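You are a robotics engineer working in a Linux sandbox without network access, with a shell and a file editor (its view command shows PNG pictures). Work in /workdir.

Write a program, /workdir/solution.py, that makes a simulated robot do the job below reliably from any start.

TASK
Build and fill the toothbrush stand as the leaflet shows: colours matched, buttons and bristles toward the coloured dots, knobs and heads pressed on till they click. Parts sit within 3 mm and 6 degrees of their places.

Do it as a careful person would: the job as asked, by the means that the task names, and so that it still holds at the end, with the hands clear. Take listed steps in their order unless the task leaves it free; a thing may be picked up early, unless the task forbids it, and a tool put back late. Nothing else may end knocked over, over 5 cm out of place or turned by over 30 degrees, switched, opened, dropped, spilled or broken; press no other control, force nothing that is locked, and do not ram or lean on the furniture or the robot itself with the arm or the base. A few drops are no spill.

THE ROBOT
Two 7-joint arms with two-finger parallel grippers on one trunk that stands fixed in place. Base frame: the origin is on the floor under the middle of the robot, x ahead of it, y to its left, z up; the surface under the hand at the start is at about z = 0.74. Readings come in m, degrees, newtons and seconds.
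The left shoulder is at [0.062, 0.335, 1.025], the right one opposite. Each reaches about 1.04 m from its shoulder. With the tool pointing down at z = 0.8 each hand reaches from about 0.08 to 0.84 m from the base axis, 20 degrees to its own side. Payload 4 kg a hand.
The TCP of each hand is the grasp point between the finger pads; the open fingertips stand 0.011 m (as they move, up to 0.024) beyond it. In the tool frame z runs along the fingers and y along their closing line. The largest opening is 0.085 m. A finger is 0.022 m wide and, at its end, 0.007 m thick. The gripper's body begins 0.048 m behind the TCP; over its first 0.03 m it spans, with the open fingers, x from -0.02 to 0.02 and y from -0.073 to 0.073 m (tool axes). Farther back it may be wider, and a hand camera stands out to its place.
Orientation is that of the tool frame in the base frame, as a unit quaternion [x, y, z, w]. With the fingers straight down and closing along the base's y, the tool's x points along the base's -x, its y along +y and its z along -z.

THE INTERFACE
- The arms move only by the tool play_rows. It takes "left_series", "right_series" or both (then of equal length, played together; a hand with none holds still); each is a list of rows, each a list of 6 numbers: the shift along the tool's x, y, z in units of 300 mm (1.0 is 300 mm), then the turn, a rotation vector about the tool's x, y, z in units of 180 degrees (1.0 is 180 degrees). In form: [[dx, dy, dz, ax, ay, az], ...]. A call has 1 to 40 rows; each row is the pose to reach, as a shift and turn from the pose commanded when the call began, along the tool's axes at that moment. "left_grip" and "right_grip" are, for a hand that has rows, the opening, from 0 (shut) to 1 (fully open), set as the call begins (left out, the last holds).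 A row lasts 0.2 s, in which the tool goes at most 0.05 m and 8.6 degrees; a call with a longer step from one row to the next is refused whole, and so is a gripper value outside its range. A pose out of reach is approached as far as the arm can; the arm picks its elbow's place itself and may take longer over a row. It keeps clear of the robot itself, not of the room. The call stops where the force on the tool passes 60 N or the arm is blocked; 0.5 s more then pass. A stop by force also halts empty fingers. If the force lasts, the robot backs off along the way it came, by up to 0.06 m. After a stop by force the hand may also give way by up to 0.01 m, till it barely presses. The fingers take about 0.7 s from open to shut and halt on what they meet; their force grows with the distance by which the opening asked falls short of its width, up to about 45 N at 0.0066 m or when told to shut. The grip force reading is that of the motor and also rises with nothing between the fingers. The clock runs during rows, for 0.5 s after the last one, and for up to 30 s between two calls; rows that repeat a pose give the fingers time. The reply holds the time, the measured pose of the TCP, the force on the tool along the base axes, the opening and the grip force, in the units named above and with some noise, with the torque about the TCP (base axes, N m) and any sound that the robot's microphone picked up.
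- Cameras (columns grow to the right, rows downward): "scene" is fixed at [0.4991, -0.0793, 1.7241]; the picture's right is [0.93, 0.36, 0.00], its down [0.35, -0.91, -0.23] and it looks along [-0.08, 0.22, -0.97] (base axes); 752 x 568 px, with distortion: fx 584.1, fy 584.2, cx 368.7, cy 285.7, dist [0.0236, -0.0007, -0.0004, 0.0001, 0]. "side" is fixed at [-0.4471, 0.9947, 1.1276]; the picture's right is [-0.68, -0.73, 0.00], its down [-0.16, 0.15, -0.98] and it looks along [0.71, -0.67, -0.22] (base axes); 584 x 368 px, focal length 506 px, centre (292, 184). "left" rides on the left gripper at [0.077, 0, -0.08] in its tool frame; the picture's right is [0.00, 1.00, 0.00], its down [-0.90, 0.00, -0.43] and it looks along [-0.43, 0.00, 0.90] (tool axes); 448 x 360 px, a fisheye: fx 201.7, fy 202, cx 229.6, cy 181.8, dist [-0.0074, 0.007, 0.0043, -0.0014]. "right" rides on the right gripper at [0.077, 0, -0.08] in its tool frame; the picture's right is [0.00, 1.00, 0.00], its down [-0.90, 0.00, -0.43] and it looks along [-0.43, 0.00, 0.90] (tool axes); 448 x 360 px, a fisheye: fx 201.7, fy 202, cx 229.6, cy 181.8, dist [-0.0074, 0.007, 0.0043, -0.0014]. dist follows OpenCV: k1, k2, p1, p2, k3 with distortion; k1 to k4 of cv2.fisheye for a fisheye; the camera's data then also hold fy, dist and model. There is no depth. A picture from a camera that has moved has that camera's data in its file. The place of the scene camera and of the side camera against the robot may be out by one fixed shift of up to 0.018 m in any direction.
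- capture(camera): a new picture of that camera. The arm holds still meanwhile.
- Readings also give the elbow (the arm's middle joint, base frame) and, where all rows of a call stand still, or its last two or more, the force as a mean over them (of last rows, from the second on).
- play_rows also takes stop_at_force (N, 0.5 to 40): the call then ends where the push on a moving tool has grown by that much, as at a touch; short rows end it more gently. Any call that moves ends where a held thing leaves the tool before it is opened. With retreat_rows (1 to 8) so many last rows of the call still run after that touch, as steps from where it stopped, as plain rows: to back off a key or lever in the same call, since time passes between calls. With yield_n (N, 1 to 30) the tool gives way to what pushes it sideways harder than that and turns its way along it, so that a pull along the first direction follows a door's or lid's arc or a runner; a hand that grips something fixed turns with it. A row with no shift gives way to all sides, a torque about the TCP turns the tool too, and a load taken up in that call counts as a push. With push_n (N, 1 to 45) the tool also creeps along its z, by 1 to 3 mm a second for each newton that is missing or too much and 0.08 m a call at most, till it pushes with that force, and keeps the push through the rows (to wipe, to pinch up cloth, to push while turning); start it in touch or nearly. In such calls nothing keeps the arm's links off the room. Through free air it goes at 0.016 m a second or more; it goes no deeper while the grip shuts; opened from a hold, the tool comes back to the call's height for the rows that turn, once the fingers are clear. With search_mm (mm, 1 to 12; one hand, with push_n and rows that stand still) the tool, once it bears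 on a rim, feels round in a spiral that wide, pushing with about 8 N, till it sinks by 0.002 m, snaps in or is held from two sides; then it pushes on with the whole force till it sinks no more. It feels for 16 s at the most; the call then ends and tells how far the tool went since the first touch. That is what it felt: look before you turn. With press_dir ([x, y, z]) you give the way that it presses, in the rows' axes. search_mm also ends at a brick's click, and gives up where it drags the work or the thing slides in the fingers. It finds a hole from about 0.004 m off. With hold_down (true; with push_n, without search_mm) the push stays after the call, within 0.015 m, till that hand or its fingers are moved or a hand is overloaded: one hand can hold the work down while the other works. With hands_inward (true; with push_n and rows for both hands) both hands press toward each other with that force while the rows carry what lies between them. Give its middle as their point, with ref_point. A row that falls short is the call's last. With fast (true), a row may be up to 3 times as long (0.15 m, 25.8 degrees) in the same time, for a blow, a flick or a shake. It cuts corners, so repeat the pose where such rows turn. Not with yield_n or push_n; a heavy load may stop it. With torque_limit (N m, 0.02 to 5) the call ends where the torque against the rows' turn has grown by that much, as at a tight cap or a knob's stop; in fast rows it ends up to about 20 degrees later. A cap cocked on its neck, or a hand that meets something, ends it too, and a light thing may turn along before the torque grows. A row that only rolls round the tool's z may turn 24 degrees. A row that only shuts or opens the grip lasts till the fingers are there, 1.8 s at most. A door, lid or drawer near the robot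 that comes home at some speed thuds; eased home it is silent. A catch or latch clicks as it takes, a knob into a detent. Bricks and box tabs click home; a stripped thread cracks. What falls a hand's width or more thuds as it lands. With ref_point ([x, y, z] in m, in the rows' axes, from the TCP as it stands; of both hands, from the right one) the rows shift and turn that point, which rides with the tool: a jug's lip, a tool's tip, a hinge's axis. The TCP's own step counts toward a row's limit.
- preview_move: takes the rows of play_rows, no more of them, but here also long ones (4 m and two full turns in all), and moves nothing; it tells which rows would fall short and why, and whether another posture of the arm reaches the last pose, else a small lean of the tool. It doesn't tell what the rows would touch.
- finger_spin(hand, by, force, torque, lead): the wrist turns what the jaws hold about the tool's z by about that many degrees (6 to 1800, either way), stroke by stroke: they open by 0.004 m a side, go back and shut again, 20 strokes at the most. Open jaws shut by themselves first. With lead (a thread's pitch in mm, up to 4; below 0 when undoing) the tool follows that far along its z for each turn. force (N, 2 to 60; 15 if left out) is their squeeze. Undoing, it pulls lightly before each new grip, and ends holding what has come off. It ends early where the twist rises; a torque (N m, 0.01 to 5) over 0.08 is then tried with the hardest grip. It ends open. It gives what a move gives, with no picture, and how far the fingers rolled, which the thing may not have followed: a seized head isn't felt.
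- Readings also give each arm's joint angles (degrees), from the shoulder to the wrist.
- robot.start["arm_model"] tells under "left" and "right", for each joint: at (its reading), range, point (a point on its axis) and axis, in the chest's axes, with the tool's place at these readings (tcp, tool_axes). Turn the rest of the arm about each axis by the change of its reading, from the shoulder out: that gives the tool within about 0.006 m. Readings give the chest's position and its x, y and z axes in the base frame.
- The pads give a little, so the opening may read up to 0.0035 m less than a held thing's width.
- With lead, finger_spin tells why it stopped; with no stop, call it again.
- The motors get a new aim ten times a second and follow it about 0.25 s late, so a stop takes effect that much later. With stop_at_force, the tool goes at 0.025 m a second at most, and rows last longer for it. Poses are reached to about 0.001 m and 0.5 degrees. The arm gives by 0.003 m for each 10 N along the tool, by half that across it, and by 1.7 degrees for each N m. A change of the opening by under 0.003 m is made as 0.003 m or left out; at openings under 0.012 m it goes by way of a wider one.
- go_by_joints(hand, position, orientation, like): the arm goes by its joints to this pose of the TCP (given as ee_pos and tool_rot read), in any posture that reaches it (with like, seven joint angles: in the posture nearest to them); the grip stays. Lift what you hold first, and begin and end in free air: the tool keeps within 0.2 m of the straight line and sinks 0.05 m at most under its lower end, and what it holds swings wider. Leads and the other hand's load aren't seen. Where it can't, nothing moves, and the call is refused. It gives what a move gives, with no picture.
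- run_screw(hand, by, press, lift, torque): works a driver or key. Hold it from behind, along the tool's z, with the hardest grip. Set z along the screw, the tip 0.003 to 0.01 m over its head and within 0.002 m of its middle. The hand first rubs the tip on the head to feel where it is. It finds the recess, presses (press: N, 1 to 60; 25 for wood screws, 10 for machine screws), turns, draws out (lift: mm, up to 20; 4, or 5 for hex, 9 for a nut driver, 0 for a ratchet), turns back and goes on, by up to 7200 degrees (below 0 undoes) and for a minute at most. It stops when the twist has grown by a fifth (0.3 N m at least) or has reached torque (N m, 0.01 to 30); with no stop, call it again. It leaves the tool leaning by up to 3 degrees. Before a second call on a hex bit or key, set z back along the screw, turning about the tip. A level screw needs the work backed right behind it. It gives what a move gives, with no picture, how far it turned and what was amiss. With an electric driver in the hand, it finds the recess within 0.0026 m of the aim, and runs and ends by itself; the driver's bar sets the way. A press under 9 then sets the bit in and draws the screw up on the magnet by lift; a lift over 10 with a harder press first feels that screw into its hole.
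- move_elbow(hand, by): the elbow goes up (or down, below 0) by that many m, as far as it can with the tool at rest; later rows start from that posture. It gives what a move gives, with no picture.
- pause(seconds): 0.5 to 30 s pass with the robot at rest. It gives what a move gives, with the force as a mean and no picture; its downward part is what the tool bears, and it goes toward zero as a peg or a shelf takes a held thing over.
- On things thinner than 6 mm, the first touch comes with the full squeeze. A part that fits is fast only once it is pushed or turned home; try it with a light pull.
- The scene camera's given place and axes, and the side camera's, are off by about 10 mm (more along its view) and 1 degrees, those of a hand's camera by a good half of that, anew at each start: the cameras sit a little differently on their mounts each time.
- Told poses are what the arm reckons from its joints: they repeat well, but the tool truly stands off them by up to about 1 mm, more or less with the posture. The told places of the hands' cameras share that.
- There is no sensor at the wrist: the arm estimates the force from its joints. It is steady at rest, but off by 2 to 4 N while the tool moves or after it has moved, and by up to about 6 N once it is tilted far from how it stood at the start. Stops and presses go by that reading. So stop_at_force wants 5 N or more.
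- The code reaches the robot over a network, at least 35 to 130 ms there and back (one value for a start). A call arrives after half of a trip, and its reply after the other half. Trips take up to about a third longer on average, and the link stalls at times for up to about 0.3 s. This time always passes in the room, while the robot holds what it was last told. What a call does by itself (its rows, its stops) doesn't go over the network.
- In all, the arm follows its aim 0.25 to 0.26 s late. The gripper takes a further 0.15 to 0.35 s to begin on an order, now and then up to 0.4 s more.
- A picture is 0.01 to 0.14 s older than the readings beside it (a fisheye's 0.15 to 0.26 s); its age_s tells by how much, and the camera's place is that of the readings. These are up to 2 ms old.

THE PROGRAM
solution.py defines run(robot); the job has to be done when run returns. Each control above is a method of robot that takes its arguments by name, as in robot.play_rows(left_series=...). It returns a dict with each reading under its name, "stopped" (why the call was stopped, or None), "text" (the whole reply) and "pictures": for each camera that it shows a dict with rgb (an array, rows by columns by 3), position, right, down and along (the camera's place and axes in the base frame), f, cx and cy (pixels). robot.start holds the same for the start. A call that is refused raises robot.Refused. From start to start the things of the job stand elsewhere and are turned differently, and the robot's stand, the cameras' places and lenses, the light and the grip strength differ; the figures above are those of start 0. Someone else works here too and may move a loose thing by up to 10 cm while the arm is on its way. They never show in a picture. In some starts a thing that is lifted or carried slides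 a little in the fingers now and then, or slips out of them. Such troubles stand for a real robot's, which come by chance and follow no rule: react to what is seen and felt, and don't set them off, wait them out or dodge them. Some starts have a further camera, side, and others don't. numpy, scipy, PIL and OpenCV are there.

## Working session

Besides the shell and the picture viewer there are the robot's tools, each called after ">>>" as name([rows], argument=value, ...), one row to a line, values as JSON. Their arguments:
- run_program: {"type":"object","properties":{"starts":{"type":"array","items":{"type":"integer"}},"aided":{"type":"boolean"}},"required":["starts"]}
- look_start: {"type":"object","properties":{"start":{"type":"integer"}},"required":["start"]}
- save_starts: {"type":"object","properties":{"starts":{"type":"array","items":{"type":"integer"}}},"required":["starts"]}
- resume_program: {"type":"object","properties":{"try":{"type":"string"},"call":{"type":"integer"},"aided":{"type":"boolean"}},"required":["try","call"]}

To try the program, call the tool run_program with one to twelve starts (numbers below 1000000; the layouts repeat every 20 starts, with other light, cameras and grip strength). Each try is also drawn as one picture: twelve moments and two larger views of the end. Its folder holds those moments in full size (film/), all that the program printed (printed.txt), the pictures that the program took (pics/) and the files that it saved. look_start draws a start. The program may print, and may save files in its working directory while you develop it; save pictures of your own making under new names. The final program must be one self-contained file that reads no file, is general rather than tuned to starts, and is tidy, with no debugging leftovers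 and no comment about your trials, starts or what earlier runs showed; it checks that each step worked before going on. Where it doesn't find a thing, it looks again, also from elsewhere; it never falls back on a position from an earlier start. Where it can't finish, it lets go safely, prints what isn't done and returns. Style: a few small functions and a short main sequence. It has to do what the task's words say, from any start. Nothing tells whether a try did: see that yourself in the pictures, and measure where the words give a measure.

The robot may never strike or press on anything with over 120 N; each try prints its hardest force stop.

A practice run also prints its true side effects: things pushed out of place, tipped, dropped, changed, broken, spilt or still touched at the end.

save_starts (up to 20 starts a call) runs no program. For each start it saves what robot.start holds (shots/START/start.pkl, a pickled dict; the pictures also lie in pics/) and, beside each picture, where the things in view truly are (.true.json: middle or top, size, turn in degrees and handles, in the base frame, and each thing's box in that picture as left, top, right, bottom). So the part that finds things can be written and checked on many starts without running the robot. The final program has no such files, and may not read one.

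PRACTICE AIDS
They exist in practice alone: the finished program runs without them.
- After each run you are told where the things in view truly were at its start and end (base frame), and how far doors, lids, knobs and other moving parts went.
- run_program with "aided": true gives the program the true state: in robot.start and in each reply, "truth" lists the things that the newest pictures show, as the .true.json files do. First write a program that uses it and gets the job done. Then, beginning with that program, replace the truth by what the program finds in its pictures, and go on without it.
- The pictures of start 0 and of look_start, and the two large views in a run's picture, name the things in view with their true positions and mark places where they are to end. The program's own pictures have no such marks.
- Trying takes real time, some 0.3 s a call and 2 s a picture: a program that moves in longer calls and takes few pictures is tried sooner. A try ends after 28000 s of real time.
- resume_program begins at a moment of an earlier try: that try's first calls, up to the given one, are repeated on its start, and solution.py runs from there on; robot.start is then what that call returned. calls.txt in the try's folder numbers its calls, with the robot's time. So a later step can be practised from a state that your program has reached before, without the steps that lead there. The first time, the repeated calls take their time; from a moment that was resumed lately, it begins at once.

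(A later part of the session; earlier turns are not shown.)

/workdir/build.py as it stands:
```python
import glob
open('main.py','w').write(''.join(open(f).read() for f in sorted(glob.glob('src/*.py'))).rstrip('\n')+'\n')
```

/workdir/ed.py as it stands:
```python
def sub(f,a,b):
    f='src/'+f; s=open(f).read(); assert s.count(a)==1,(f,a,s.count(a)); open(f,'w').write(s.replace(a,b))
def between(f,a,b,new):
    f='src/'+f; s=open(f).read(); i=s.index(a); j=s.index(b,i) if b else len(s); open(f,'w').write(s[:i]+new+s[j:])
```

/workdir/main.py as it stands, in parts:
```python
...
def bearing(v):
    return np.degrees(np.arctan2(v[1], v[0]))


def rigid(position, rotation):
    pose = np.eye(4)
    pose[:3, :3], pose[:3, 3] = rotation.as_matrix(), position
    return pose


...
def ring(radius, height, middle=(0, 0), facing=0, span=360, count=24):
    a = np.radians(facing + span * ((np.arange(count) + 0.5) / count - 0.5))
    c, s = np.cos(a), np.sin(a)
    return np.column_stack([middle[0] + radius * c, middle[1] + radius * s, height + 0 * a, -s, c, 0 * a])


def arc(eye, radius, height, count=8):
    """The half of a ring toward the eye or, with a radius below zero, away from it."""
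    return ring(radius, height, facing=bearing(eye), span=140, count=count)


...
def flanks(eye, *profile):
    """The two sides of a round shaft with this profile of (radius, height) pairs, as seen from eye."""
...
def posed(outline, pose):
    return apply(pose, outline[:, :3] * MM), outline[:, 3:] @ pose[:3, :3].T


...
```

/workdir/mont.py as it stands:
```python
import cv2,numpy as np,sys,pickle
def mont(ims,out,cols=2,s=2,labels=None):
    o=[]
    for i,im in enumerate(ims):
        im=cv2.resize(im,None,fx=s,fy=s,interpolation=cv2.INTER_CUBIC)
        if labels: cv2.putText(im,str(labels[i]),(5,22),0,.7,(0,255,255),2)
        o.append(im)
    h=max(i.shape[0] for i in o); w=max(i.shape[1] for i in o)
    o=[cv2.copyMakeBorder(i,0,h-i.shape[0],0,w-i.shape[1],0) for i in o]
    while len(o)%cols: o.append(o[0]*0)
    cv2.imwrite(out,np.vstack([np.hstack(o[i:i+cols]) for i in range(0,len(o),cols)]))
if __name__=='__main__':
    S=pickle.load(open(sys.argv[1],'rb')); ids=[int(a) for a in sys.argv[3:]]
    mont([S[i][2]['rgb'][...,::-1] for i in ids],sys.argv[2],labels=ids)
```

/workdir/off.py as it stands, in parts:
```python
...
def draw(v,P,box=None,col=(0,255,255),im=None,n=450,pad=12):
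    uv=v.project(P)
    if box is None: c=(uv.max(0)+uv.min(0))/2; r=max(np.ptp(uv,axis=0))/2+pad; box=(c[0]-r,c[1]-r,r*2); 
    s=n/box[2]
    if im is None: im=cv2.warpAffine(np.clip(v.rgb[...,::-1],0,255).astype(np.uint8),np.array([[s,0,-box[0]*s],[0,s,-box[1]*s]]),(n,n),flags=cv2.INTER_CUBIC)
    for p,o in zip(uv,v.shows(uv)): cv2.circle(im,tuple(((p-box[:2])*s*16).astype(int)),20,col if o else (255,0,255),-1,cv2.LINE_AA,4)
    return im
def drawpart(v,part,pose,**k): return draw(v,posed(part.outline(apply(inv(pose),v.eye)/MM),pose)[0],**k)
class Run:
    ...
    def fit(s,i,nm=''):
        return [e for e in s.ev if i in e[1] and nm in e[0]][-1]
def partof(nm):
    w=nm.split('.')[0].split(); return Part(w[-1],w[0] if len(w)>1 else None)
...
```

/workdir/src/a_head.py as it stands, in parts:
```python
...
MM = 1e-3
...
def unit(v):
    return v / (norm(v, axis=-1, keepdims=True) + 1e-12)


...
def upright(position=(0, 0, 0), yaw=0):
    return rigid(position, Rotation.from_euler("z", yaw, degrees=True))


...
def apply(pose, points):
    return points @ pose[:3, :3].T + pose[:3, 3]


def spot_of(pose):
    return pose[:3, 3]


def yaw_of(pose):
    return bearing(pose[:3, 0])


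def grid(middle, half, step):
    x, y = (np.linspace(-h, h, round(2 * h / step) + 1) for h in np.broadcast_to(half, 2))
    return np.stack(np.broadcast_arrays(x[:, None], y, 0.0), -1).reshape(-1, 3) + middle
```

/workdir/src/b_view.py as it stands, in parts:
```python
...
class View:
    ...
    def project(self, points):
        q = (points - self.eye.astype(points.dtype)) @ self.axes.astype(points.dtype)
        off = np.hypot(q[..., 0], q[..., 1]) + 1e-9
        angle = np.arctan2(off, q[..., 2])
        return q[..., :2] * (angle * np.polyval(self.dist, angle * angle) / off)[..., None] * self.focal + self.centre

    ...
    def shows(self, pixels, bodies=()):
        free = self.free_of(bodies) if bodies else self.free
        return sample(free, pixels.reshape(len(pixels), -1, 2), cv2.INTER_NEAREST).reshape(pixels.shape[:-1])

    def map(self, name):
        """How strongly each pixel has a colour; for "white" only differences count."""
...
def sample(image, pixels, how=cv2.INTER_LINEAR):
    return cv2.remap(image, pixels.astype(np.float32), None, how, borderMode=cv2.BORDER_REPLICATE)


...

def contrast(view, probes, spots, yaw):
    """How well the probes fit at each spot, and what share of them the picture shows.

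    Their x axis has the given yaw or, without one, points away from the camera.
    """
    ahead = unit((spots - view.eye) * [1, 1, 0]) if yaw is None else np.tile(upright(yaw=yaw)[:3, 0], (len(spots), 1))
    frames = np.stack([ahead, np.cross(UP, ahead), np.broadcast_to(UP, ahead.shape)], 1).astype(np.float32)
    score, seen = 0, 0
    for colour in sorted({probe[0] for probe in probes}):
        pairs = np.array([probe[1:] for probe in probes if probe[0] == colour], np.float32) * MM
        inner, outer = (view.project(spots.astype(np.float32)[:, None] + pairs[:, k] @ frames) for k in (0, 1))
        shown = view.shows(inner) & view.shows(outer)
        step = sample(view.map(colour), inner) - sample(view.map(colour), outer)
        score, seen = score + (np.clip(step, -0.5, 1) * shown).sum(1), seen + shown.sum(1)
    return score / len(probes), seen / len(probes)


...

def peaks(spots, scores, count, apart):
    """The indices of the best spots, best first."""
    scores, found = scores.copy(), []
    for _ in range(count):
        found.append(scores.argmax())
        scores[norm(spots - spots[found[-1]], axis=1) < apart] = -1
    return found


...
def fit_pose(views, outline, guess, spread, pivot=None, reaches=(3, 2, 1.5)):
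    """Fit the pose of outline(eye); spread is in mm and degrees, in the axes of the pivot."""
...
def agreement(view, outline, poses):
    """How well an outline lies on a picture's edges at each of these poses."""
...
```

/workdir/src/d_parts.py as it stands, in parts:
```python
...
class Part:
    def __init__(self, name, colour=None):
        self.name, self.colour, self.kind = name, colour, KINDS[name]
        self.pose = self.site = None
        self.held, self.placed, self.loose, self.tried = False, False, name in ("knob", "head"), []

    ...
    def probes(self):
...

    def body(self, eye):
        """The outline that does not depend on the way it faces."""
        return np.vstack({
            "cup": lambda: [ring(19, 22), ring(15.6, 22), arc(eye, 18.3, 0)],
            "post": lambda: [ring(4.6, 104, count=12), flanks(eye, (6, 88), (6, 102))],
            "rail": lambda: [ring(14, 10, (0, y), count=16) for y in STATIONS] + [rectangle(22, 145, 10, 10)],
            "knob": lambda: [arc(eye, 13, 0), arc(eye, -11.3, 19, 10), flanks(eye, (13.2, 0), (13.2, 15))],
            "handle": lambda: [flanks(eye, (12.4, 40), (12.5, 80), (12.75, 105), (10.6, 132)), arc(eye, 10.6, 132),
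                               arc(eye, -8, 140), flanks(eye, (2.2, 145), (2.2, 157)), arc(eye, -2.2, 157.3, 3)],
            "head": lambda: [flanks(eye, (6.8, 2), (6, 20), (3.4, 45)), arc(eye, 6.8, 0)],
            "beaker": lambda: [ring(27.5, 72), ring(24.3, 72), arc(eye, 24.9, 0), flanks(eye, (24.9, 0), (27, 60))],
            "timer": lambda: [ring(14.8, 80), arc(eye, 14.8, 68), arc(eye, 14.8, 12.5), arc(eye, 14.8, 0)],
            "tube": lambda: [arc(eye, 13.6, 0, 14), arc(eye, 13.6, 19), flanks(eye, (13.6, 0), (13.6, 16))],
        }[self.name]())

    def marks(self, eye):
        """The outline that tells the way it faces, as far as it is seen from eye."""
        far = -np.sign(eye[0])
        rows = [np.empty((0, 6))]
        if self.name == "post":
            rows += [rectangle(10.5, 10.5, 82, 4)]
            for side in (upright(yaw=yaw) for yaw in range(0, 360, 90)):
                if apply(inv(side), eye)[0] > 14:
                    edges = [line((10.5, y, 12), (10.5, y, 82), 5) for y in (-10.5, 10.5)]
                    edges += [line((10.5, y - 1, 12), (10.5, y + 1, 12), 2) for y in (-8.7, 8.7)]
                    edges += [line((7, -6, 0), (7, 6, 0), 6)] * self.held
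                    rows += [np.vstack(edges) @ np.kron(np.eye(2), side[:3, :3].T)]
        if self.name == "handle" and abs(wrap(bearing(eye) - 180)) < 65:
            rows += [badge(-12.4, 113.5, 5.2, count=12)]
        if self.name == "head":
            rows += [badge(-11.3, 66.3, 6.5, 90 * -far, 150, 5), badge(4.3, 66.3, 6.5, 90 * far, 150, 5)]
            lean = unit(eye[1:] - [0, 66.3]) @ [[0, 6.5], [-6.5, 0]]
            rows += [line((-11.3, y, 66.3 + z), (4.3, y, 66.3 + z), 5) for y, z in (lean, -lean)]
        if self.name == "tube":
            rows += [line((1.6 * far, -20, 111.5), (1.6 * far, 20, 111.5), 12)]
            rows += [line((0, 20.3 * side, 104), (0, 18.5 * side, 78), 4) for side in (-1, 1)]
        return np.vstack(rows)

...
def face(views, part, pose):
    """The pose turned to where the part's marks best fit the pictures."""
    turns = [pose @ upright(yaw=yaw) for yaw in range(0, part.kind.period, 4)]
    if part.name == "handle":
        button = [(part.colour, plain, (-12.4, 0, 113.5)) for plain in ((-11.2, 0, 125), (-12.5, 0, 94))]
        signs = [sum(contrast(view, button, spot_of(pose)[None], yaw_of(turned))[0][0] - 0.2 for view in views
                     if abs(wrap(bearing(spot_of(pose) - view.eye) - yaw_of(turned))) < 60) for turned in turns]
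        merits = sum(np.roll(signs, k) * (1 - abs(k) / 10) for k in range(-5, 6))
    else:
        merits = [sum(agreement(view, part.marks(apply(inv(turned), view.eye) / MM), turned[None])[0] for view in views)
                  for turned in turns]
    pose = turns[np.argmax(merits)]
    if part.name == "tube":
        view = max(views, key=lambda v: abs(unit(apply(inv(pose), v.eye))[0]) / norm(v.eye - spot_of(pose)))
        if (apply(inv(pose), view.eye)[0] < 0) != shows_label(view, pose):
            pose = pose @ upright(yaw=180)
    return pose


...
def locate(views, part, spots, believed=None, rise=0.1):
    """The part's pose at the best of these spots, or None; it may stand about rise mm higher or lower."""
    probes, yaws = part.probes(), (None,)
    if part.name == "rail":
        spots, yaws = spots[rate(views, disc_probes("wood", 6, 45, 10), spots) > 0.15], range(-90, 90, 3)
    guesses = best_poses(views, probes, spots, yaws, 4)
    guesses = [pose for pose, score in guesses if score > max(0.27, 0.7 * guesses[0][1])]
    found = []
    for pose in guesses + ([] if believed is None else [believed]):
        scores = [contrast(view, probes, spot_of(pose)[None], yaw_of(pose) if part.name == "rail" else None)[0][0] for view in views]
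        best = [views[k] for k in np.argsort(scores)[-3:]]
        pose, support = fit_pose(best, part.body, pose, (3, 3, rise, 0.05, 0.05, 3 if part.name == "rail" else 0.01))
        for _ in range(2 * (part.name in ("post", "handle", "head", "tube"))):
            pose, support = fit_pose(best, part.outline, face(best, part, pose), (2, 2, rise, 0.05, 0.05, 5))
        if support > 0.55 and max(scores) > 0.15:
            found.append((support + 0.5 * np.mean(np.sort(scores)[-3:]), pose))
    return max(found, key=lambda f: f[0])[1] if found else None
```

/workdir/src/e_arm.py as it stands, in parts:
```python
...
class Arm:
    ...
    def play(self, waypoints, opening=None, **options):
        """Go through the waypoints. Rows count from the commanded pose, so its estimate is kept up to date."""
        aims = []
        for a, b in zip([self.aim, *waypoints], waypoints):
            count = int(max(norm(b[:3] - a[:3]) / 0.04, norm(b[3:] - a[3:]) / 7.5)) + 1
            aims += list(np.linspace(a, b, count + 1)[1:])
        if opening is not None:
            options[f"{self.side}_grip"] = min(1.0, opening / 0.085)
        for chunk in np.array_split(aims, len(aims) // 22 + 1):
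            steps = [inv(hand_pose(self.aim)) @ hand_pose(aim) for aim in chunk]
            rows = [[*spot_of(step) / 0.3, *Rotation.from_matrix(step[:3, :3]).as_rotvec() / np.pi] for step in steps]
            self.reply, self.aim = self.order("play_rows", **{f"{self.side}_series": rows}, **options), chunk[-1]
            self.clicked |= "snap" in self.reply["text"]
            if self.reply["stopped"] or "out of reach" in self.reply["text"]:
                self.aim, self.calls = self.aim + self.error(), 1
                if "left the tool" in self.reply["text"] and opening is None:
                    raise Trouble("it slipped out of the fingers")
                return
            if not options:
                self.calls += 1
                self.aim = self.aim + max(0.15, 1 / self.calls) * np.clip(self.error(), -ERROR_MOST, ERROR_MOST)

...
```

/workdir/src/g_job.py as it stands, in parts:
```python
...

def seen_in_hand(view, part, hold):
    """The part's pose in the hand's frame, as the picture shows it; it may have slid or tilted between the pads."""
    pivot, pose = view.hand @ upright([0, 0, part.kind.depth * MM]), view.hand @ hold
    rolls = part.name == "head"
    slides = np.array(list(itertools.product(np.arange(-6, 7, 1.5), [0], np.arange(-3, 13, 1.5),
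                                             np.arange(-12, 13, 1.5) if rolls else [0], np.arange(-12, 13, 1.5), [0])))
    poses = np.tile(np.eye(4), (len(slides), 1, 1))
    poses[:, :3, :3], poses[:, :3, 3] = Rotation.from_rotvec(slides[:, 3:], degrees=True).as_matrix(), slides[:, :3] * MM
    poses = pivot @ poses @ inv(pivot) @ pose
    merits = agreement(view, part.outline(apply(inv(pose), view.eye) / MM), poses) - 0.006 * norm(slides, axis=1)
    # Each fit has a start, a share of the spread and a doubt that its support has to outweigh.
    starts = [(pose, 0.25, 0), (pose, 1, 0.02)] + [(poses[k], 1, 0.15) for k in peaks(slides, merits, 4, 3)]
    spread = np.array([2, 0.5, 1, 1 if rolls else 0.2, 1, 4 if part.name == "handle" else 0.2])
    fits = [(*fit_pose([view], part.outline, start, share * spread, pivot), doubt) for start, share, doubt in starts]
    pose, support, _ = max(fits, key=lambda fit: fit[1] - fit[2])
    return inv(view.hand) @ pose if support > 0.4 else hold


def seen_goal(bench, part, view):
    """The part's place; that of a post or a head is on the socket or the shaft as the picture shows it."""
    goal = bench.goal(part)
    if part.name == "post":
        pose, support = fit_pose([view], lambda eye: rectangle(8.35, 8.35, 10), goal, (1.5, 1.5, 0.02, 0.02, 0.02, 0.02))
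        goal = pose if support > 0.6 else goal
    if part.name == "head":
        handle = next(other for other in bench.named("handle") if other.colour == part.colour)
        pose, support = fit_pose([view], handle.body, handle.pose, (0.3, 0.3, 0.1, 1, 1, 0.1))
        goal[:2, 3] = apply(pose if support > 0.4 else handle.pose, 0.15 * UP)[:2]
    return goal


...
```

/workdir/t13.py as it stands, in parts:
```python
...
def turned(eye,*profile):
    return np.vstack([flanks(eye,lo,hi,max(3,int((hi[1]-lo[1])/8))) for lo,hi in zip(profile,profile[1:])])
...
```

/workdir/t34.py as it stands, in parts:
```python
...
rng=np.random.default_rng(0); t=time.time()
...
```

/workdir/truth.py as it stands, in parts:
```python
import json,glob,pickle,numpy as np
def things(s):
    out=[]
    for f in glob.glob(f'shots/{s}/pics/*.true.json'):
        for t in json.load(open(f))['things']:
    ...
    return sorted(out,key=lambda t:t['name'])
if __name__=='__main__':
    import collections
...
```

View /workdir/v/a.png

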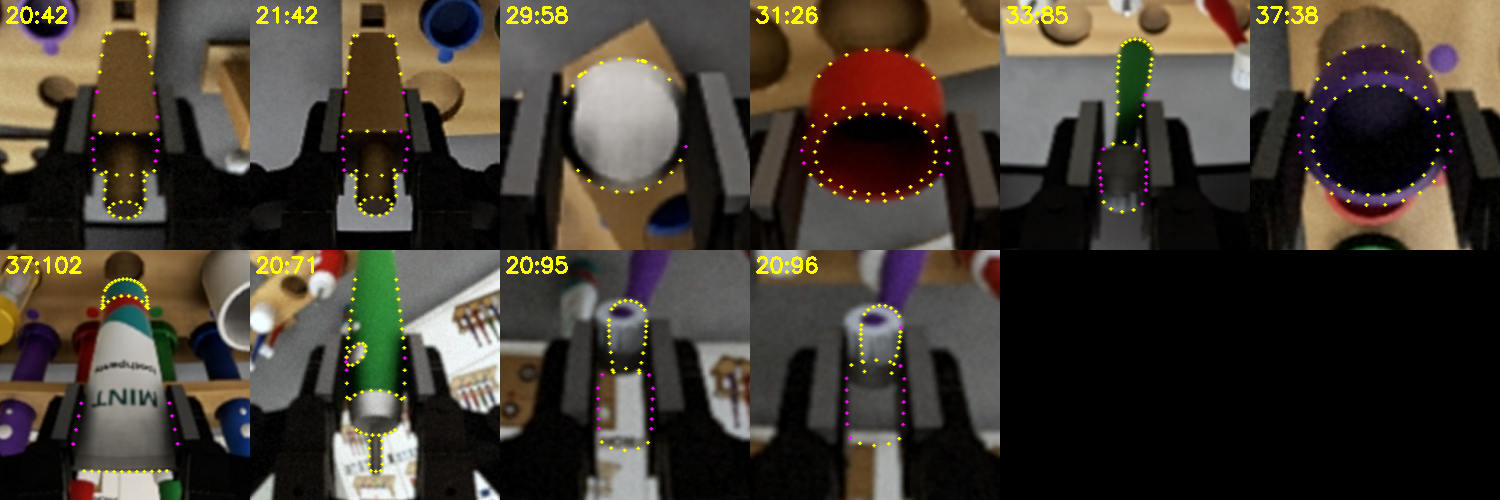

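```bash
cd /workdir && python - <<'E'
from ed import *
between('b_view.py','def contrast(','def peaks(','''def contrast(view, probes, poses, round_=False):
    """How well the probes fit at each pose, and what share of them the picture shows.

    Those of a round thing are first turned until their x axis points away from the camera.
    """
    spots, axes = poses[:, :3, 3].astype(np.float32), poses[:, :3, :3].transpose(0, 2, 1).astype(np.float32)
    if round_:
        axes[:, 1] = unit(np.cross(axes[:, 2], spots - view.eye))
        axes[:, 0] = np.cross(axes[:, 1], axes[:, 2])
    score, seen = 0, 0
    for colour in sorted({probe[0] for probe in probes}):
        pairs = np.array([probe[1:] for probe in probes if probe[0] == colour], np.float32) * MM
        inner, outer = (view.project(spots[:, None] + pairs[:, k] @ axes) for k in (0, 1))
        shown = view.shows(inner) & view.shows(outer)
        step = sample(view.map(colour), inner) - sample(view.map(colour), outer)
        score, seen = score + (np.clip(step, -0.5, 1) * shown).sum(1), seen + shown.sum(1)
    return score / len(probes), seen / len(probes)


def rate(views, probes, spots, yaw=None):
    """The probes' mean fit at each spot, over the pictures that show it; without a yaw the thing is round."""
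    if not len(spots):
        return np.zeros(0)
    poses = np.tile(upright(yaw=yaw or 0), (len(spots), 1, 1))
    poses[:, :3, 3] = spots
    score, seen = np.hstack([np.sum([contrast(view, probes, chunk, yaw is None) for view in views], 0) for chunk in chunks(poses)])
    return score / (np.maximum(seen, 0.8) + 0.1 * (len(views) - 1))


''')
sub('a_head.py','''def grid(''','''def chunks(rows, most=8000):
    return np.array_split(rows, len(rows) // most + 1)


def grid(''')
sub('e_arm.py',"np.array_split(aims, len(aims) // 22 + 1)","chunks(aims, 22)")
sub('d_parts.py','''    def body(self, eye):''','''    def likeness(self, view, poses):
        """How well the picture shows its colours at each of these poses."""
        return contrast(view, self.probes(), poses, self.name != "rail")[0]

    def body(self, eye):''')
sub('d_parts.py',"contrast(view, button, spot_of(pose)[None], yaw_of(turned))[0][0]","contrast(view, button, turned[None])[0][0]")
sub('d_parts.py','''[contrast(view, probes, spot_of(pose)[None], yaw_of(pose) if part.name == "rail" else None)[0][0] for view in views]''',"[part.likeness(view, pose[None])[0] for view in views]")
between('g_job.py','def seen_in_hand','def seen_goal','''def seen_in_hand(view, part, hold):
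    """The part's pose in the hand's frame, as the picture shows it; it may have slid or tilted between the pads."""
    pivot, pose = view.hand @ upright([0, 0, part.kind.depth * MM]), view.hand @ hold
    rolls = part.name == "head"
    tilts = np.arange(-15, 16, 1.5)
    slides = np.array(list(itertools.product(np.arange(-9, 10, 1.5), [0], np.arange(-3, 22, 1.5), tilts[::1 if rolls else 99] * rolls, tilts, [0])))
    poses = np.tile(np.eye(4), (len(slides), 1, 1))
    poses[:, :3, :3], poses[:, :3, 3] = Rotation.from_rotvec(slides[:, 3:], degrees=True).as_matrix(), slides[:, :3] * MM
    poses = pivot @ poses @ inv(pivot) @ pose
    outline = part.outline(apply(inv(pose), view.eye) / MM)
    merits = np.concatenate([agreement(view, outline, chunk) + LIKE * part.likeness(view, chunk) for chunk in chunks(poses)])
    # Each fit has a start, a share of the spread and a doubt that its merit has to outweigh.
    starts = [(pose, 0.25, 0), (pose, 1, 0.02)] + [(poses[k], 1, 0.15) for k in peaks(slides, merits - 0.006 * norm(slides, axis=1), 4, 3)]
    spread = np.array([2, 0.5, 1, 1 if rolls else 0.2, 1, 4 if part.name == "handle" else 0.2])
    fits = [(*fit_pose([view], part.outline, start, share * spread, pivot), doubt) for start, share, doubt in starts]
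    pose, support, _ = max(fits, key=lambda fit: fit[1] + LIKE * part.likeness(view, fit[0][None])[0] - fit[2])
    return inv(view.hand) @ pose if support > 0.4 else hold


''')
sub('g_job.py',"PECKS = ","LIKE = 0.5\nPECKS = ")
E
cat t34.py; cat > t43.py <<'E'
from off import *
r=Run('025_start20'); ims=[]
for i in (95,96,97):
    v=r.v(i); e=[e for e in r.ev if 95 in e[1] and e[5]=='inhand'][-1]; p=partof(e[0]); p.held=True
    h0=inv(r.v(95).hand)@e[2]; t=time.time(); h=seen_in_hand(v,p,h0); piv=upright([0,0,.004]); d=inv(piv)@h@inv(h0)@piv
    print(i,d[:3,3]*1e3,Rotation.from_matrix(d[:3,:3]).as_rotvec(degrees=True),time.time()-t); ims.append(drawpart(v,p,v.hand@h,n=360,pad=25))
mont(ims,'v/a.png',cols=4,s=1)
E
python t43.py
```

```text
from off import *
import sys,collections,glob,os
D=collections.defaultdict(list)
def dev(part,hold,r):
    d=r@inv(hold); piv=upright([0,0,part.kind.depth*1e-3]); d=inv(piv)@d@piv; return np.r_[d[:3,3]*1e3,Rotation.from_matrix(d[:3,:3]).as_rotvec(degrees=True)]
rng=np.random.default_rng(0); t=time.time()
for name in sys.argv[1:]:
    r=Run(name)
    for e in r.ev:
        if e[5]=='inhand':
            p=partof(e[0]); p.held=True; v=r.v(e[1][0]); hold=inv(v.hand)@e[2]; h=seen_in_hand(v,p,hold); d=dev(p,hold,h)
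            if norm(d[:3])>2.5 or norm(d[3:5])>2.5: print(name,v.id,p,d)
            piv=upright([0,0,p.kind.depth*MM]); x=np.r_[rng.uniform(-2,2)*MM,0,rng.uniform(0,7)*MM,rng.uniform(-7,7)*(p.name=='head'),rng.uniform(-6,6),0]
            h2=seen_in_hand(v,p,inv(nudged(np.eye(4),x,piv))@h); err=inv(h)@h2
            D[p.name].append(np.r_[d,norm(err[:2,3])*1e3,abs(err[2,3])*1e3,np.degrees(np.arccos(min(1,err[2,2])))])
for k,a in D.items():
    a=np.array(a); print(k,len(a),'mean',a[:,:6].mean(0).round(1),'sd',a[:,:6].std(0).round(1),'slid err xy,z,tilt: median',np.median(a[:,6:],0).round(1),'max',a[:,6:].max(0).round(1))
print(time.time()-t)
95 [ 2.45 -0.94 14.92] [-11.09   1.76  -0.02] 1.259615421295166
96 [ 1.91 -0.58 15.76] [-10.71   1.73   0.  ] 1.2114450931549072
97 [ 3.11 -0.68 13.89] [-10.88   1.5   -0.02] 1.1988885402679443
```

View /workdir/v/a.png

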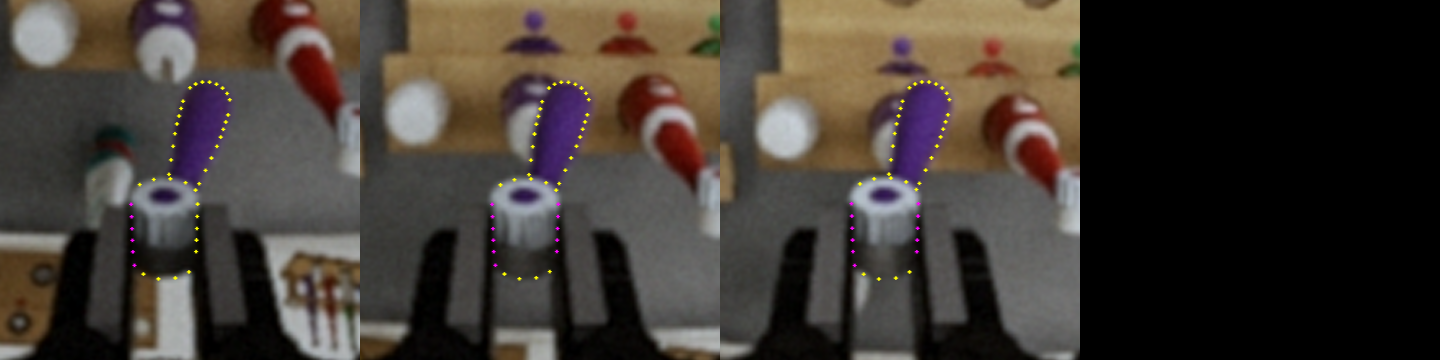

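```bash
cd /workdir && sed -i 's/rng.uniform(0,7)\*MM,rng.uniform(-7,7)/rng.uniform(0,16)*MM,rng.uniform(-12,12)/' t34.py && python t34.py 023_start20 023_start21 023_start22 023_start29 023_start33 023_start37 025_start31 025_start20 022_start13 2>&1 | cut -c1-200
```

```text
023_start20 42 post [-2.82  0.15  4.74  0.02  0.71 -0.02]
023_start21 42 post [ 3.41 -0.13  0.03  0.22 -1.01 -0.03]
023_start21 106 tube [-4.58  0.45  9.03 -0.15  0.57  0.04]
023_start29 58 knob [ 1.08 -0.11 -4.14  0.01  2.24  0.01]
023_start33 85 green head [-0.97  0.54 -1.37 -3.77  1.25  0.01]
023_start37 38 purple cup [-0.16  0.34 -3.67  0.02  1.15  0.  ]
023_start37 54 knob [ 5.68  0.24 20.15 -0.    7.36  0.  ]
023_start37 102 tube [-6.09  0.33  2.53 -0.2   3.14  0.1 ]
025_start31 58 knob [ 0.71 -0.15 21.76  0.02  1.16 -0.  ]
025_start31 66 green handle [-1.46  0.71  2.41  0.11  0.57 -0.15]
025_start20 71 green handle [-3.73 -0.26  5.16  0.17 -0.71 -0.08]
025_start20 95 purple head [  2.45  -0.94  14.92 -11.09   1.76  -0.02]
025_start20 96 purple head [ 8.28 -0.56 18.26 -9.45 11.7   0.03]
025_start20 97 purple head [ 5.71 -0.85 11.21 -8.37 15.63 -0.09]
025_start20 123 tube [-7.73 -0.52  7.62  0.12  3.23 -0.  ]
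022_start13 26 red cup [-1.74 -0.04  1.86  0.    0.58 -0.  ]
022_start13 54 knob [-2.03 -0.15  2.05 -0.01 -0.34  0.  ]
022_start13 66 green handle [-2.1   0.64  3.21  0.12  0.78 -0.58]
cup 36 mean [-0.3  0.   0.3  0.   0.2  0. ] sd [0.6 0.4 1.  0.  0.3 0. ] slid err xy,z,tilt: median [0.5 0.5 0.4] max [1.1 1.2 6.5]
post 18 mean [-0.5 -0.   0.4  0.1 -0.3 -0. ] sd [1.2 0.4 1.2 0.1 0.3 0. ] slid err xy,z,tilt: median [0.3 0.5 0.4] max [5.3 1.6 3.6]
rail 9 mean [-0.1  0.2  0.3 -0.   0.1  0. ] sd [0.4 0.2 0.3 0.  0.2 0.1] slid err xy,z,tilt: median [1.  1.1 0.4] max [1.5 1.8 0.6]
knob 17 mean [-0.2 -0.1  3.1  0.   0.5  0. ] sd [1.6 0.4 6.7 0.  1.8 0. ] slid err xy,z,tilt: median [1.  1.8 4.4] max [ 8.6 15.7 12.5]
handle 32 mean [-0.3  0.4  0.6  0.1  0.5 -0. ] sd [1.  0.5 1.2 0.2 0.5 1.2] slid err xy,z,tilt: median [1.9 0.3 0.9] max [7.6 3.3 4.5]
head 35 mean [ 0.  -0.   1.  -0.9  1.6  0. ] sd [2.  0.5 4.4 2.8 3.1 0. ] slid err xy,z,tilt: median [0.7 1.7 0.8] max [4.9 9.7 5.3]
beaker 8 mean [-0.5  0.2  0.7 -0.  -0.2  0. ] sd [0.5 0.5 0.7 0.1 0.2 0. ] slid err xy,z,tilt: median [0.2 0.1 0.1] max [0.4 0.5 0.2]
timer 8 mean [ 0.5  0.1 -0.3  0.1 -0.8 -0. ] sd [0.7 0.2 0.7 0.1 0.4 0. ] slid err xy,z,tilt: median [0.1 0.3 0.5] max [0.9 0.6 0.7]
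tube 10 mean [-2.6  0.2  1.5 -0.1  1.3  0. ] sd [2.5 0.3 3.6 0.1 1.  0. ] slid err xy,z,tilt: median [0.3 0.8 0.9] max [1.4 3.1 3.5]
126.19280338287354
```

```bash
cd /workdir && cat > t44.py <<'E'
from off import *
import sys
ims=[];lab=[]
for a in sys.argv[1:]:
    n,i=a.split(':'); r=Run(n); i=int(i); v=r.v(i); e=[e for e in r.ev if i in e[1] and e[5]=='inhand'][-1]; p=partof(e[0]); p.held=True
    h0=inv(v.hand)@e[2]; piv=upright([0,0,p.kind.depth*MM]); f0=main.fit_pose; out=[]
    def fp(*a,**k):
        x=f0(*a,**k); d=inv(piv)@inv(v.hand)@x[0]@inv(h0)@piv; out.append('(%.0f,%.0f;%.0f) %.2f/%.2f'%(d[0,3]*1e3,d[2,3]*1e3,Rotation.from_matrix(d[:3,:3]).as_rotvec(degrees=True)[1],x[1],p.likeness(v,x[0][None])[0])); return x
    main.fit_pose=fp; h=main.seen_in_hand(v,p,h0); main.fit_pose=f0
    print(a,p,' | '.join(out)); im=drawpart(v,p,v.hand@h0,n=300,pad=25); ims.append(im); lab.append(a[9:])
mont(ims,'v/a.png',cols=6,s=1,labels=lab)
E
python t44.py 023_start21:106 025_start20:123 023_start37:102 023_start37:54 025_start31:58 023_start29:58
```

```text
023_start21:106 tube (-1,-0;0) 0.73/0.38 | (-2,-0;0) 0.80/0.41 | (-2,-2;0) 0.90/0.44 | (-6,1;3) 0.88/0.46 | (-9,4;4) 0.85/0.46 | (-5,9;1) 0.95/0.47
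025_start20:123 tube (-0,0;-1) 0.59/0.47 | (-1,1;-1) 0.54/0.58 | (-8,8;3) 0.71/0.61 | (-5,5;1) 0.61/0.59 | (-0,0;-1) 0.54/0.56 | (3,-3;-3) 0.61/0.56
023_start37:102 tube (-1,-0;0) 0.65/0.33 | (-1,-0;0) 0.76/0.34 | (-2,-1;1) 0.89/0.39 | (-6,3;3) 0.90/0.46 | (-8,4;4) 0.85/0.46 | (-6,11;2) 0.88/0.46
023_start37:54 knob (-0,-0;0) 0.50/-0.08 | (-0,0;0) 0.62/-0.08 | (6,20;7) 0.41/0.74 | (5,21;0) 0.37/0.70 | (5,20;4) 0.42/0.63 | (5,21;-3) 0.46/0.52
025_start31:58 knob (0,0;0) 0.52/0.00 | (0,-0;0) 0.52/0.00 | (3,17;7) 0.31/0.50 | (4,17;11) 0.33/0.49 | (1,22;1) 0.45/0.61 | (2,18;1) 0.38/0.49
023_start29:58 knob (0,0;-0) 0.50/0.50 | (-1,1;-1) 0.62/0.50 | (-4,4;1) 0.88/0.50 | (-4,5;2) 0.92/0.50 | (4,-3;8) 0.68/0.62 | (1,-4;2) 0.94/0.50
```

View /workdir/v/a.png

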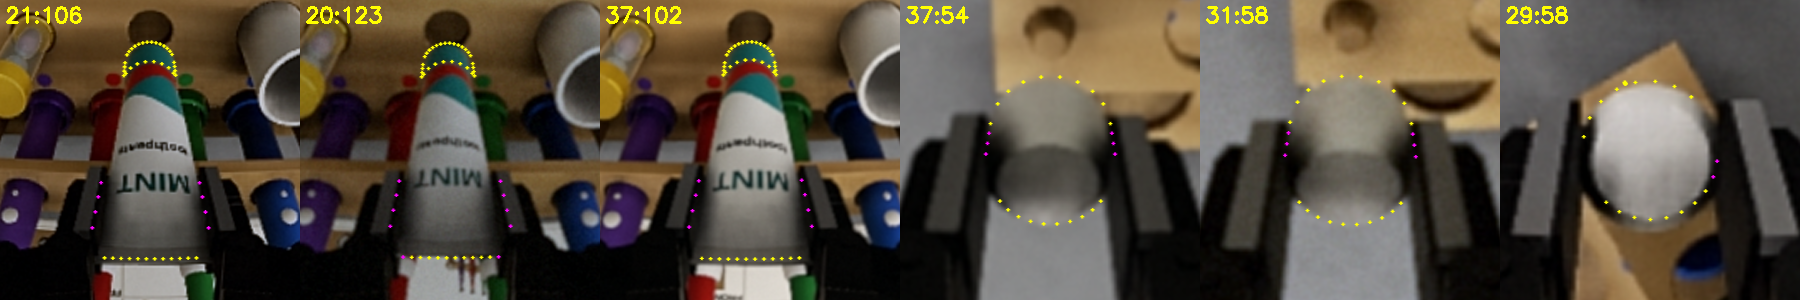

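```bash
cd /workdir && python - <<'E'
from ed import *
between('g_job.py','def seen_in_hand','def seen_goal','''def seen_in_hand(view, part, hold):
    """The part's pose in the hand's frame, as the picture shows it; it may have slid or tilted between the pads."""
    def colour(poses):
        return 0.5 * part.likeness(view, poses) if part.colour else 0

    pivot, pose = view.hand @ upright([0, 0, part.kind.depth * MM]), view.hand @ hold
    tilts = np.arange(-15, 16, 1.5)
    rolls = tilts if part.name == "head" else [0]
    slides = np.array(list(itertools.product(np.arange(-9, 10, 1.5), [0], np.arange(-3, 22, 1.5), rolls, tilts, [0])))
    poses = np.tile(np.eye(4), (len(slides), 1, 1))
    poses[:, :3, :3], poses[:, :3, 3] = Rotation.from_rotvec(slides[:, 3:], degrees=True).as_matrix(), slides[:, :3] * MM
    poses = pivot @ poses @ inv(pivot) @ pose
    outline, doubts = part.outline(apply(inv(pose), view.eye) / MM), 0.01 * norm(slides, axis=1)
    merits = np.concatenate([agreement(view, outline, chunk) + colour(chunk) for chunk in chunks(poses)]) - 0.5 * doubts
    # Each fit has a start, a share of the spread and a doubt that its merit has to outweigh.
    starts = [(pose, 0.25, 0), (pose, 1, 0.02)] + [(poses[k], 1, 0.12 + doubts[k]) for k in peaks(slides, merits, 4, 3)]
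    spread = np.array([2, 0.5, 1, 1 if part.name == "head" else 0.2, 1, 4 if part.name == "handle" else 0.2])
    fits = [(*fit_pose([view], part.outline, start, share * spread, pivot), doubt) for start, share, doubt in starts]
    pose, support, _ = max(fits, key=lambda fit: fit[1] + colour(fit[0][None]) - fit[2])
    return inv(view.hand) @ pose if support > 0.4 else hold


''')
sub('g_job.py',"LIKE = 0.5\n","")
E
python t34.py 023_start20 023_start21 023_start22 023_start29 023_start33 023_start37 025_start31 025_start20 022_start13 2>&1 | cut -c1-200
```

```text
023_start20 42 post [-1.7   0.18  3.77  0.08  0.06 -0.05]
023_start21 42 post [ 2.6  -0.09  0.87  0.21 -0.6  -0.02]
023_start29 58 knob [ 1.08 -0.11 -4.14  0.01  2.24  0.01]
023_start33 85 green head [-0.97  0.54 -1.37 -3.77  1.25  0.01]
023_start37 38 purple cup [-0.16  0.34 -3.67  0.02  1.15  0.  ]
025_start31 66 green handle [-1.46  0.71  2.41  0.11  0.57 -0.15]
025_start20 71 green handle [-1.82 -0.05  2.39  0.26 -2.13 -1.07]
025_start20 95 purple head [  2.45  -0.94  14.92 -11.09   1.76  -0.02]
025_start20 96 purple head [ 9.45 -0.51 16.62 -9.26 11.27  0.02]
025_start20 97 purple head [ 5.71 -0.85 11.21 -8.37 15.63 -0.09]
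022_start13 26 red cup [-1.74 -0.04  1.86  0.    0.58 -0.  ]
022_start13 54 knob [-2.03 -0.15  2.05 -0.01 -0.34  0.  ]
022_start13 66 green handle [-2.1   0.64  3.21  0.12  0.78 -0.58]
cup 36 mean [-0.3  0.   0.3  0.   0.2  0. ] sd [0.6 0.4 1.  0.  0.3 0. ] slid err xy,z,tilt: median [0.4 0.3 0.4] max [1.2 1.3 6.5]
post 18 mean [-0.4 -0.   0.4  0.1 -0.3 -0. ] sd [1.  0.4 1.  0.1 0.2 0. ] slid err xy,z,tilt: median [0.3 0.4 0.3] max [5.3 1.6 3.6]
rail 9 mean [-0.1  0.2  0.3 -0.   0.1  0. ] sd [0.4 0.2 0.3 0.  0.2 0.1] slid err xy,z,tilt: median [0.2 0.2 0.3] max [1.4 1.8 0.6]
knob 17 mean [-0.5 -0.1  0.6  0.  -0.   0. ] sd [0.7 0.4 1.3 0.  0.6 0. ] slid err xy,z,tilt: median [0.5 0.9 2.6] max [ 2.7 10.8  9.6]
handle 32 mean [-0.2  0.4  0.5  0.1  0.5 -0.1] sd [0.8 0.5 0.9 0.2 0.6 1.3] slid err xy,z,tilt: median [1.7 0.3 0.9] max [5.3 4.7 3.9]
head 35 mean [ 0.1 -0.   1.  -0.9  1.6  0. ] sd [2.1 0.5 4.2 2.8 3.  0. ] slid err xy,z,tilt: median [0.6 1.4 0.7] max [4.9 9.8 5.3]
beaker 8 mean [-0.5  0.2  0.7 -0.  -0.2  0. ] sd [0.5 0.5 0.7 0.1 0.2 0. ] slid err xy,z,tilt: median [0.2 0.2 0.1] max [1.  3.4 0.8]
timer 8 mean [ 0.5  0.1 -0.3  0.1 -0.9 -0. ] sd [0.7 0.2 0.7 0.1 0.4 0. ] slid err xy,z,tilt: median [0.1 0.4 0.6] max [3.3 6.9 4.4]
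tube 10 mean [-1.   0.3 -0.4 -0.1  0.6  0. ] sd [0.7 0.2 0.5 0.1 0.5 0. ] slid err xy,z,tilt: median [0.7 1.  0.8] max [8.9 8.2 9.7]
108.34120202064514
```

```bash
cd /workdir && python - <<'E'
from ed import *
sub('g_job.py','''    pivot, pose = view.hand @ upright([0, 0, part.kind.depth * MM]), view.hand @ hold
''','''    pose = view.hand @ hold
    pivot = view.hand @ rigid([0, 0, part.kind.depth * MM], Rotation.from_euler("y", np.arctan2(*-hold[[0, 2], 2])))
''')
sub('g_job.py',"np.arange(-9, 10, 1.5), [0]","np.arange(-3, 4, 1.5), [0]")
sub('g_job.py',"0.01 * norm(slides, axis=1)","0.01 * norm(slides * [3, 1, 1, 1, 1, 1], axis=1)")
sub('g_job.py',"spread = np.array([2, 0.5, 1, 1 if","spread = np.array([1, 0.5, 1.5, 1 if")
s=open('t34.py').read()
s=s.replace("piv=upright([0,0,p.kind.depth*MM]); x=np.r_[rng.uniform(-2,2)","piv=rigid([0,0,p.kind.depth*MM],Rotation.from_euler('y',np.arctan2(*-hold[[0,2],2]))); x=np.r_[rng.uniform(-1,1)").replace("rng.uniform(0,16)*MM","rng.uniform(0,{'cup':7,'rail':6,'knob':10}.get(p.name,16))*MM")
open('t34.py','w').write(s)
E
python t34.py 023_start20 023_start21 023_start22 023_start29 023_start33 023_start37 025_start31 025_start20 022_start13 2>&1 | cut -c1-200
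```

```text
023_start21 42 post [ 3.06 -0.11  0.41  0.21 -0.87 -0.03]
023_start29 58 knob [ 1.23 -0.17 -4.33  0.01  2.    0.01]
023_start29 78 red head [ 0.76 -0.51 -2.45  0.4   0.74  0.  ]
023_start33 85 green head [ 0.05  0.69 -1.98 -3.61  0.6   0.02]
023_start37 38 purple cup [-0.06  0.32 -3.85 -0.    1.55 -0.  ]
025_start31 66 green handle [-1.36  0.62  2.31  0.41  0.57  0.59]
025_start20 71 green handle [-1.82 -0.08  2.4   0.34 -2.09 -0.18]
025_start20 95 purple head [  2.28  -0.92  15.28 -11.1    1.75  -0.04]
025_start20 96 purple head [ 1.05  0.27 20.64 -8.33 17.12 -1.44]
022_start13 26 red cup [-1.74 -0.05  1.86  0.02  0.51 -0.  ]
022_start13 54 knob [-1.76 -0.05  1.86 -0.01 -0.44  0.  ]
022_start13 66 green handle [-1.88  0.62  3.06  0.32  0.91  0.03]
cup 36 mean [-0.3  0.   0.3  0.   0.2 -0. ] sd [0.6 0.4 1.  0.  0.3 0. ] slid err xy,z,tilt: median [0.3 0.3 0.4] max [1.8 7.2 6.4]
post 18 mean [-0.3 -0.   0.3  0.1 -0.3 -0. ] sd [1.  0.4 0.8 0.2 0.3 0. ] slid err xy,z,tilt: median [0.3 0.4 0.3] max [4.6 1.2 3.5]
rail 9 mean [-0.1  0.2  0.3 -0.   0.1 -0. ] sd [0.4 0.2 0.4 0.  0.3 0.1] slid err xy,z,tilt: median [0.1 0.1 0.1] max [1.3 1.3 1.6]
knob 17 mean [-0.5 -0.1  0.6  0.  -0.   0. ] sd [0.7 0.4 1.4 0.  0.5 0. ] slid err xy,z,tilt: median [0.3 0.6 2.7] max [ 3.4  4.3 10.1]
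handle 32 mean [-0.2  0.4  0.5  0.2  0.4  0.1] sd [0.7 0.5 0.9 0.3 0.6 1.1] slid err xy,z,tilt: median [2.  0.3 0.9] max [ 8.7 15.8  5.9]
head 35 mean [-0.1  0.   0.6 -0.6  1.2 -0. ] sd [0.7 0.5 4.4 2.4 2.8 0.2] slid err xy,z,tilt: median [0.5 1.  0.6] max [24.4 10.6 18.6]
beaker 8 mean [-0.4  0.2  0.7  0.  -0.2  0. ] sd [0.6 0.5 0.6 0.  0.2 0. ] slid err xy,z,tilt: median [0.2 0.1 0.1] max [0.7 0.4 0.2]
timer 8 mean [ 0.6  0.1 -0.2  0.1 -0.9 -0. ] sd [0.6 0.2 0.7 0.1 0.3 0. ] slid err xy,z,tilt: median [0.2 0.2 0.4] max [0.6 0.6 0.5]
tube 10 mean [-0.5  0.2 -0.8 -0.1  0.3  0. ] sd [0.4 0.2 0.6 0.1 0.5 0. ] slid err xy,z,tilt: median [0.4 0.9 0.7] max [11.6  1.7  7. ]
68.45660829544067
```

```bash
cd /workdir && python - <<'E'
from off import *
ims=[]
for n,i in (('025_start31',66),('025_start20',71),('025_start20',79),('023_start29',63)):
    r=Run(n); e=[e for e in r.ev if e[5]=='inhand' and 'handle' in e[0] and e[1][0]>=i][0]; v=r.v(e[1][0]); pose=e[2]; eye=apply(inv(pose),v.eye)/MM
    o=np.vstack([arc(eye,12,0),flanks(eye,(12,2),(12.4,40))]); ims.append(draw(v,posed(o,pose)[0],n=360,pad=12))
mont(ims,'v/a.png',cols=4,s=1)
E
```

```text
(no output)
```

View /workdir/v/a.png

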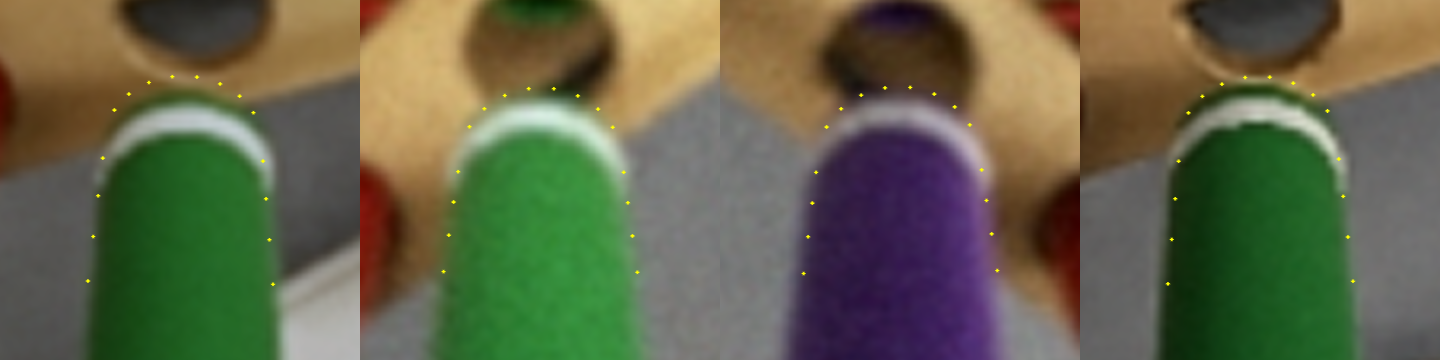

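```bash
cd /workdir && python - <<'E'
from off import *
import glob
H=np.arange(-6,26,.5); out=[]
for f in sorted(glob.glob('runs/02[235]_*/dev.pkl')):
    r=Run(f.split('/')[1])
    for e in r.ev:
        if e[5]=='inhand' and 'handle' in e[0]:
            v=r.v(e[1][0]); pose=e[2]; eye=apply(inv(pose),v.eye)/MM
            P=np.array([posed(ring(12.4,h,facing=bearing(eye),span=60,count=6),pose)[0] for h in H])
            w=sample(v.rgb.min(2),v.project(P)).mean(1); g=np.gradient(w); k=(H>2)&(H<24); top=H[k][g[k].argmin()]; k2=(H<top)&(H>top-11)
            out.append((H[k2][g[k2].argmax()],top,np.degrees(np.arctan2(np.hypot(*eye[:2]),eye[2]))))
o=np.array(out)
for lo,hi in((0,16),(16,22),(22,40)):
    k=(o[:,2]>=lo)&(o[:,2]<hi); print(lo,hi,k.sum(),np.median(o[k],0),o[k].std(0))
E
```

```text
0 16 3 [ 3.5  14.   15.09] [1.22 1.22 0.49]
16 22 28 [ 5.  12.5 20.5] [1.56 1.98 1.13]
22 40 22 [ 7.   14.   31.45] [1.36 1.41 4.61]
```

```bash
cd /workdir && python - <<'E'
from ed import *
sub('d_parts.py','''        if self.name == "head":
''','''        if self.name == "handle" and self.held:
            rows += [arc(eye, 12.4, 6.5), arc(eye, 12.4, 13.8), flanks(eye, (12.3, 16), (12.4, 40))]
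        if self.name == "head":
''')
sub('d_parts.py','"""The outline that tells the way it faces, as far as it is seen from eye."""','"""The rest of the outline, as far as it is seen from eye: what tells the way it faces, and a held foot."""')
sub('d_parts.py',"self.held, self.placed, self.loose, self.tried = False, False, name in (\"knob\", \"head\"), []","self.held, self.placed, self.loose, self.tried = False, False, name in (\"knob\", \"head\"), []")
s=open('t34.py').read()
s=s.replace("if e[5]=='inhand':","if e[5]=='inhand' and os.environ.get('K','') in e[0]:")
open('t34.py','w').write(s)
E
K=handle python t34.py 023_start21 023_start22 023_start29 023_start33 023_start37 025_start31 025_start20 022_start13 023_start23 023_start35 2>&1 | cut -c1-200
```

```text
025_start31 66 green handle [-1.67  0.63  2.44  0.38  0.07  0.47]
025_start20 71 green handle [-1.98 -0.2   4.02  0.23  0.25  0.03]
022_start13 66 green handle [-2.16  0.53  3.16  0.57  0.45  0.14]
handle 40 mean [-0.1  0.4  0.4  0.2  0.3  0.3] sd [0.7 0.5 1.  0.3 0.2 1. ] slid err xy,z,tilt: median [0.2 0.3 0.2] max [ 6.7 12.5  3.2]
14.069671869277954
```

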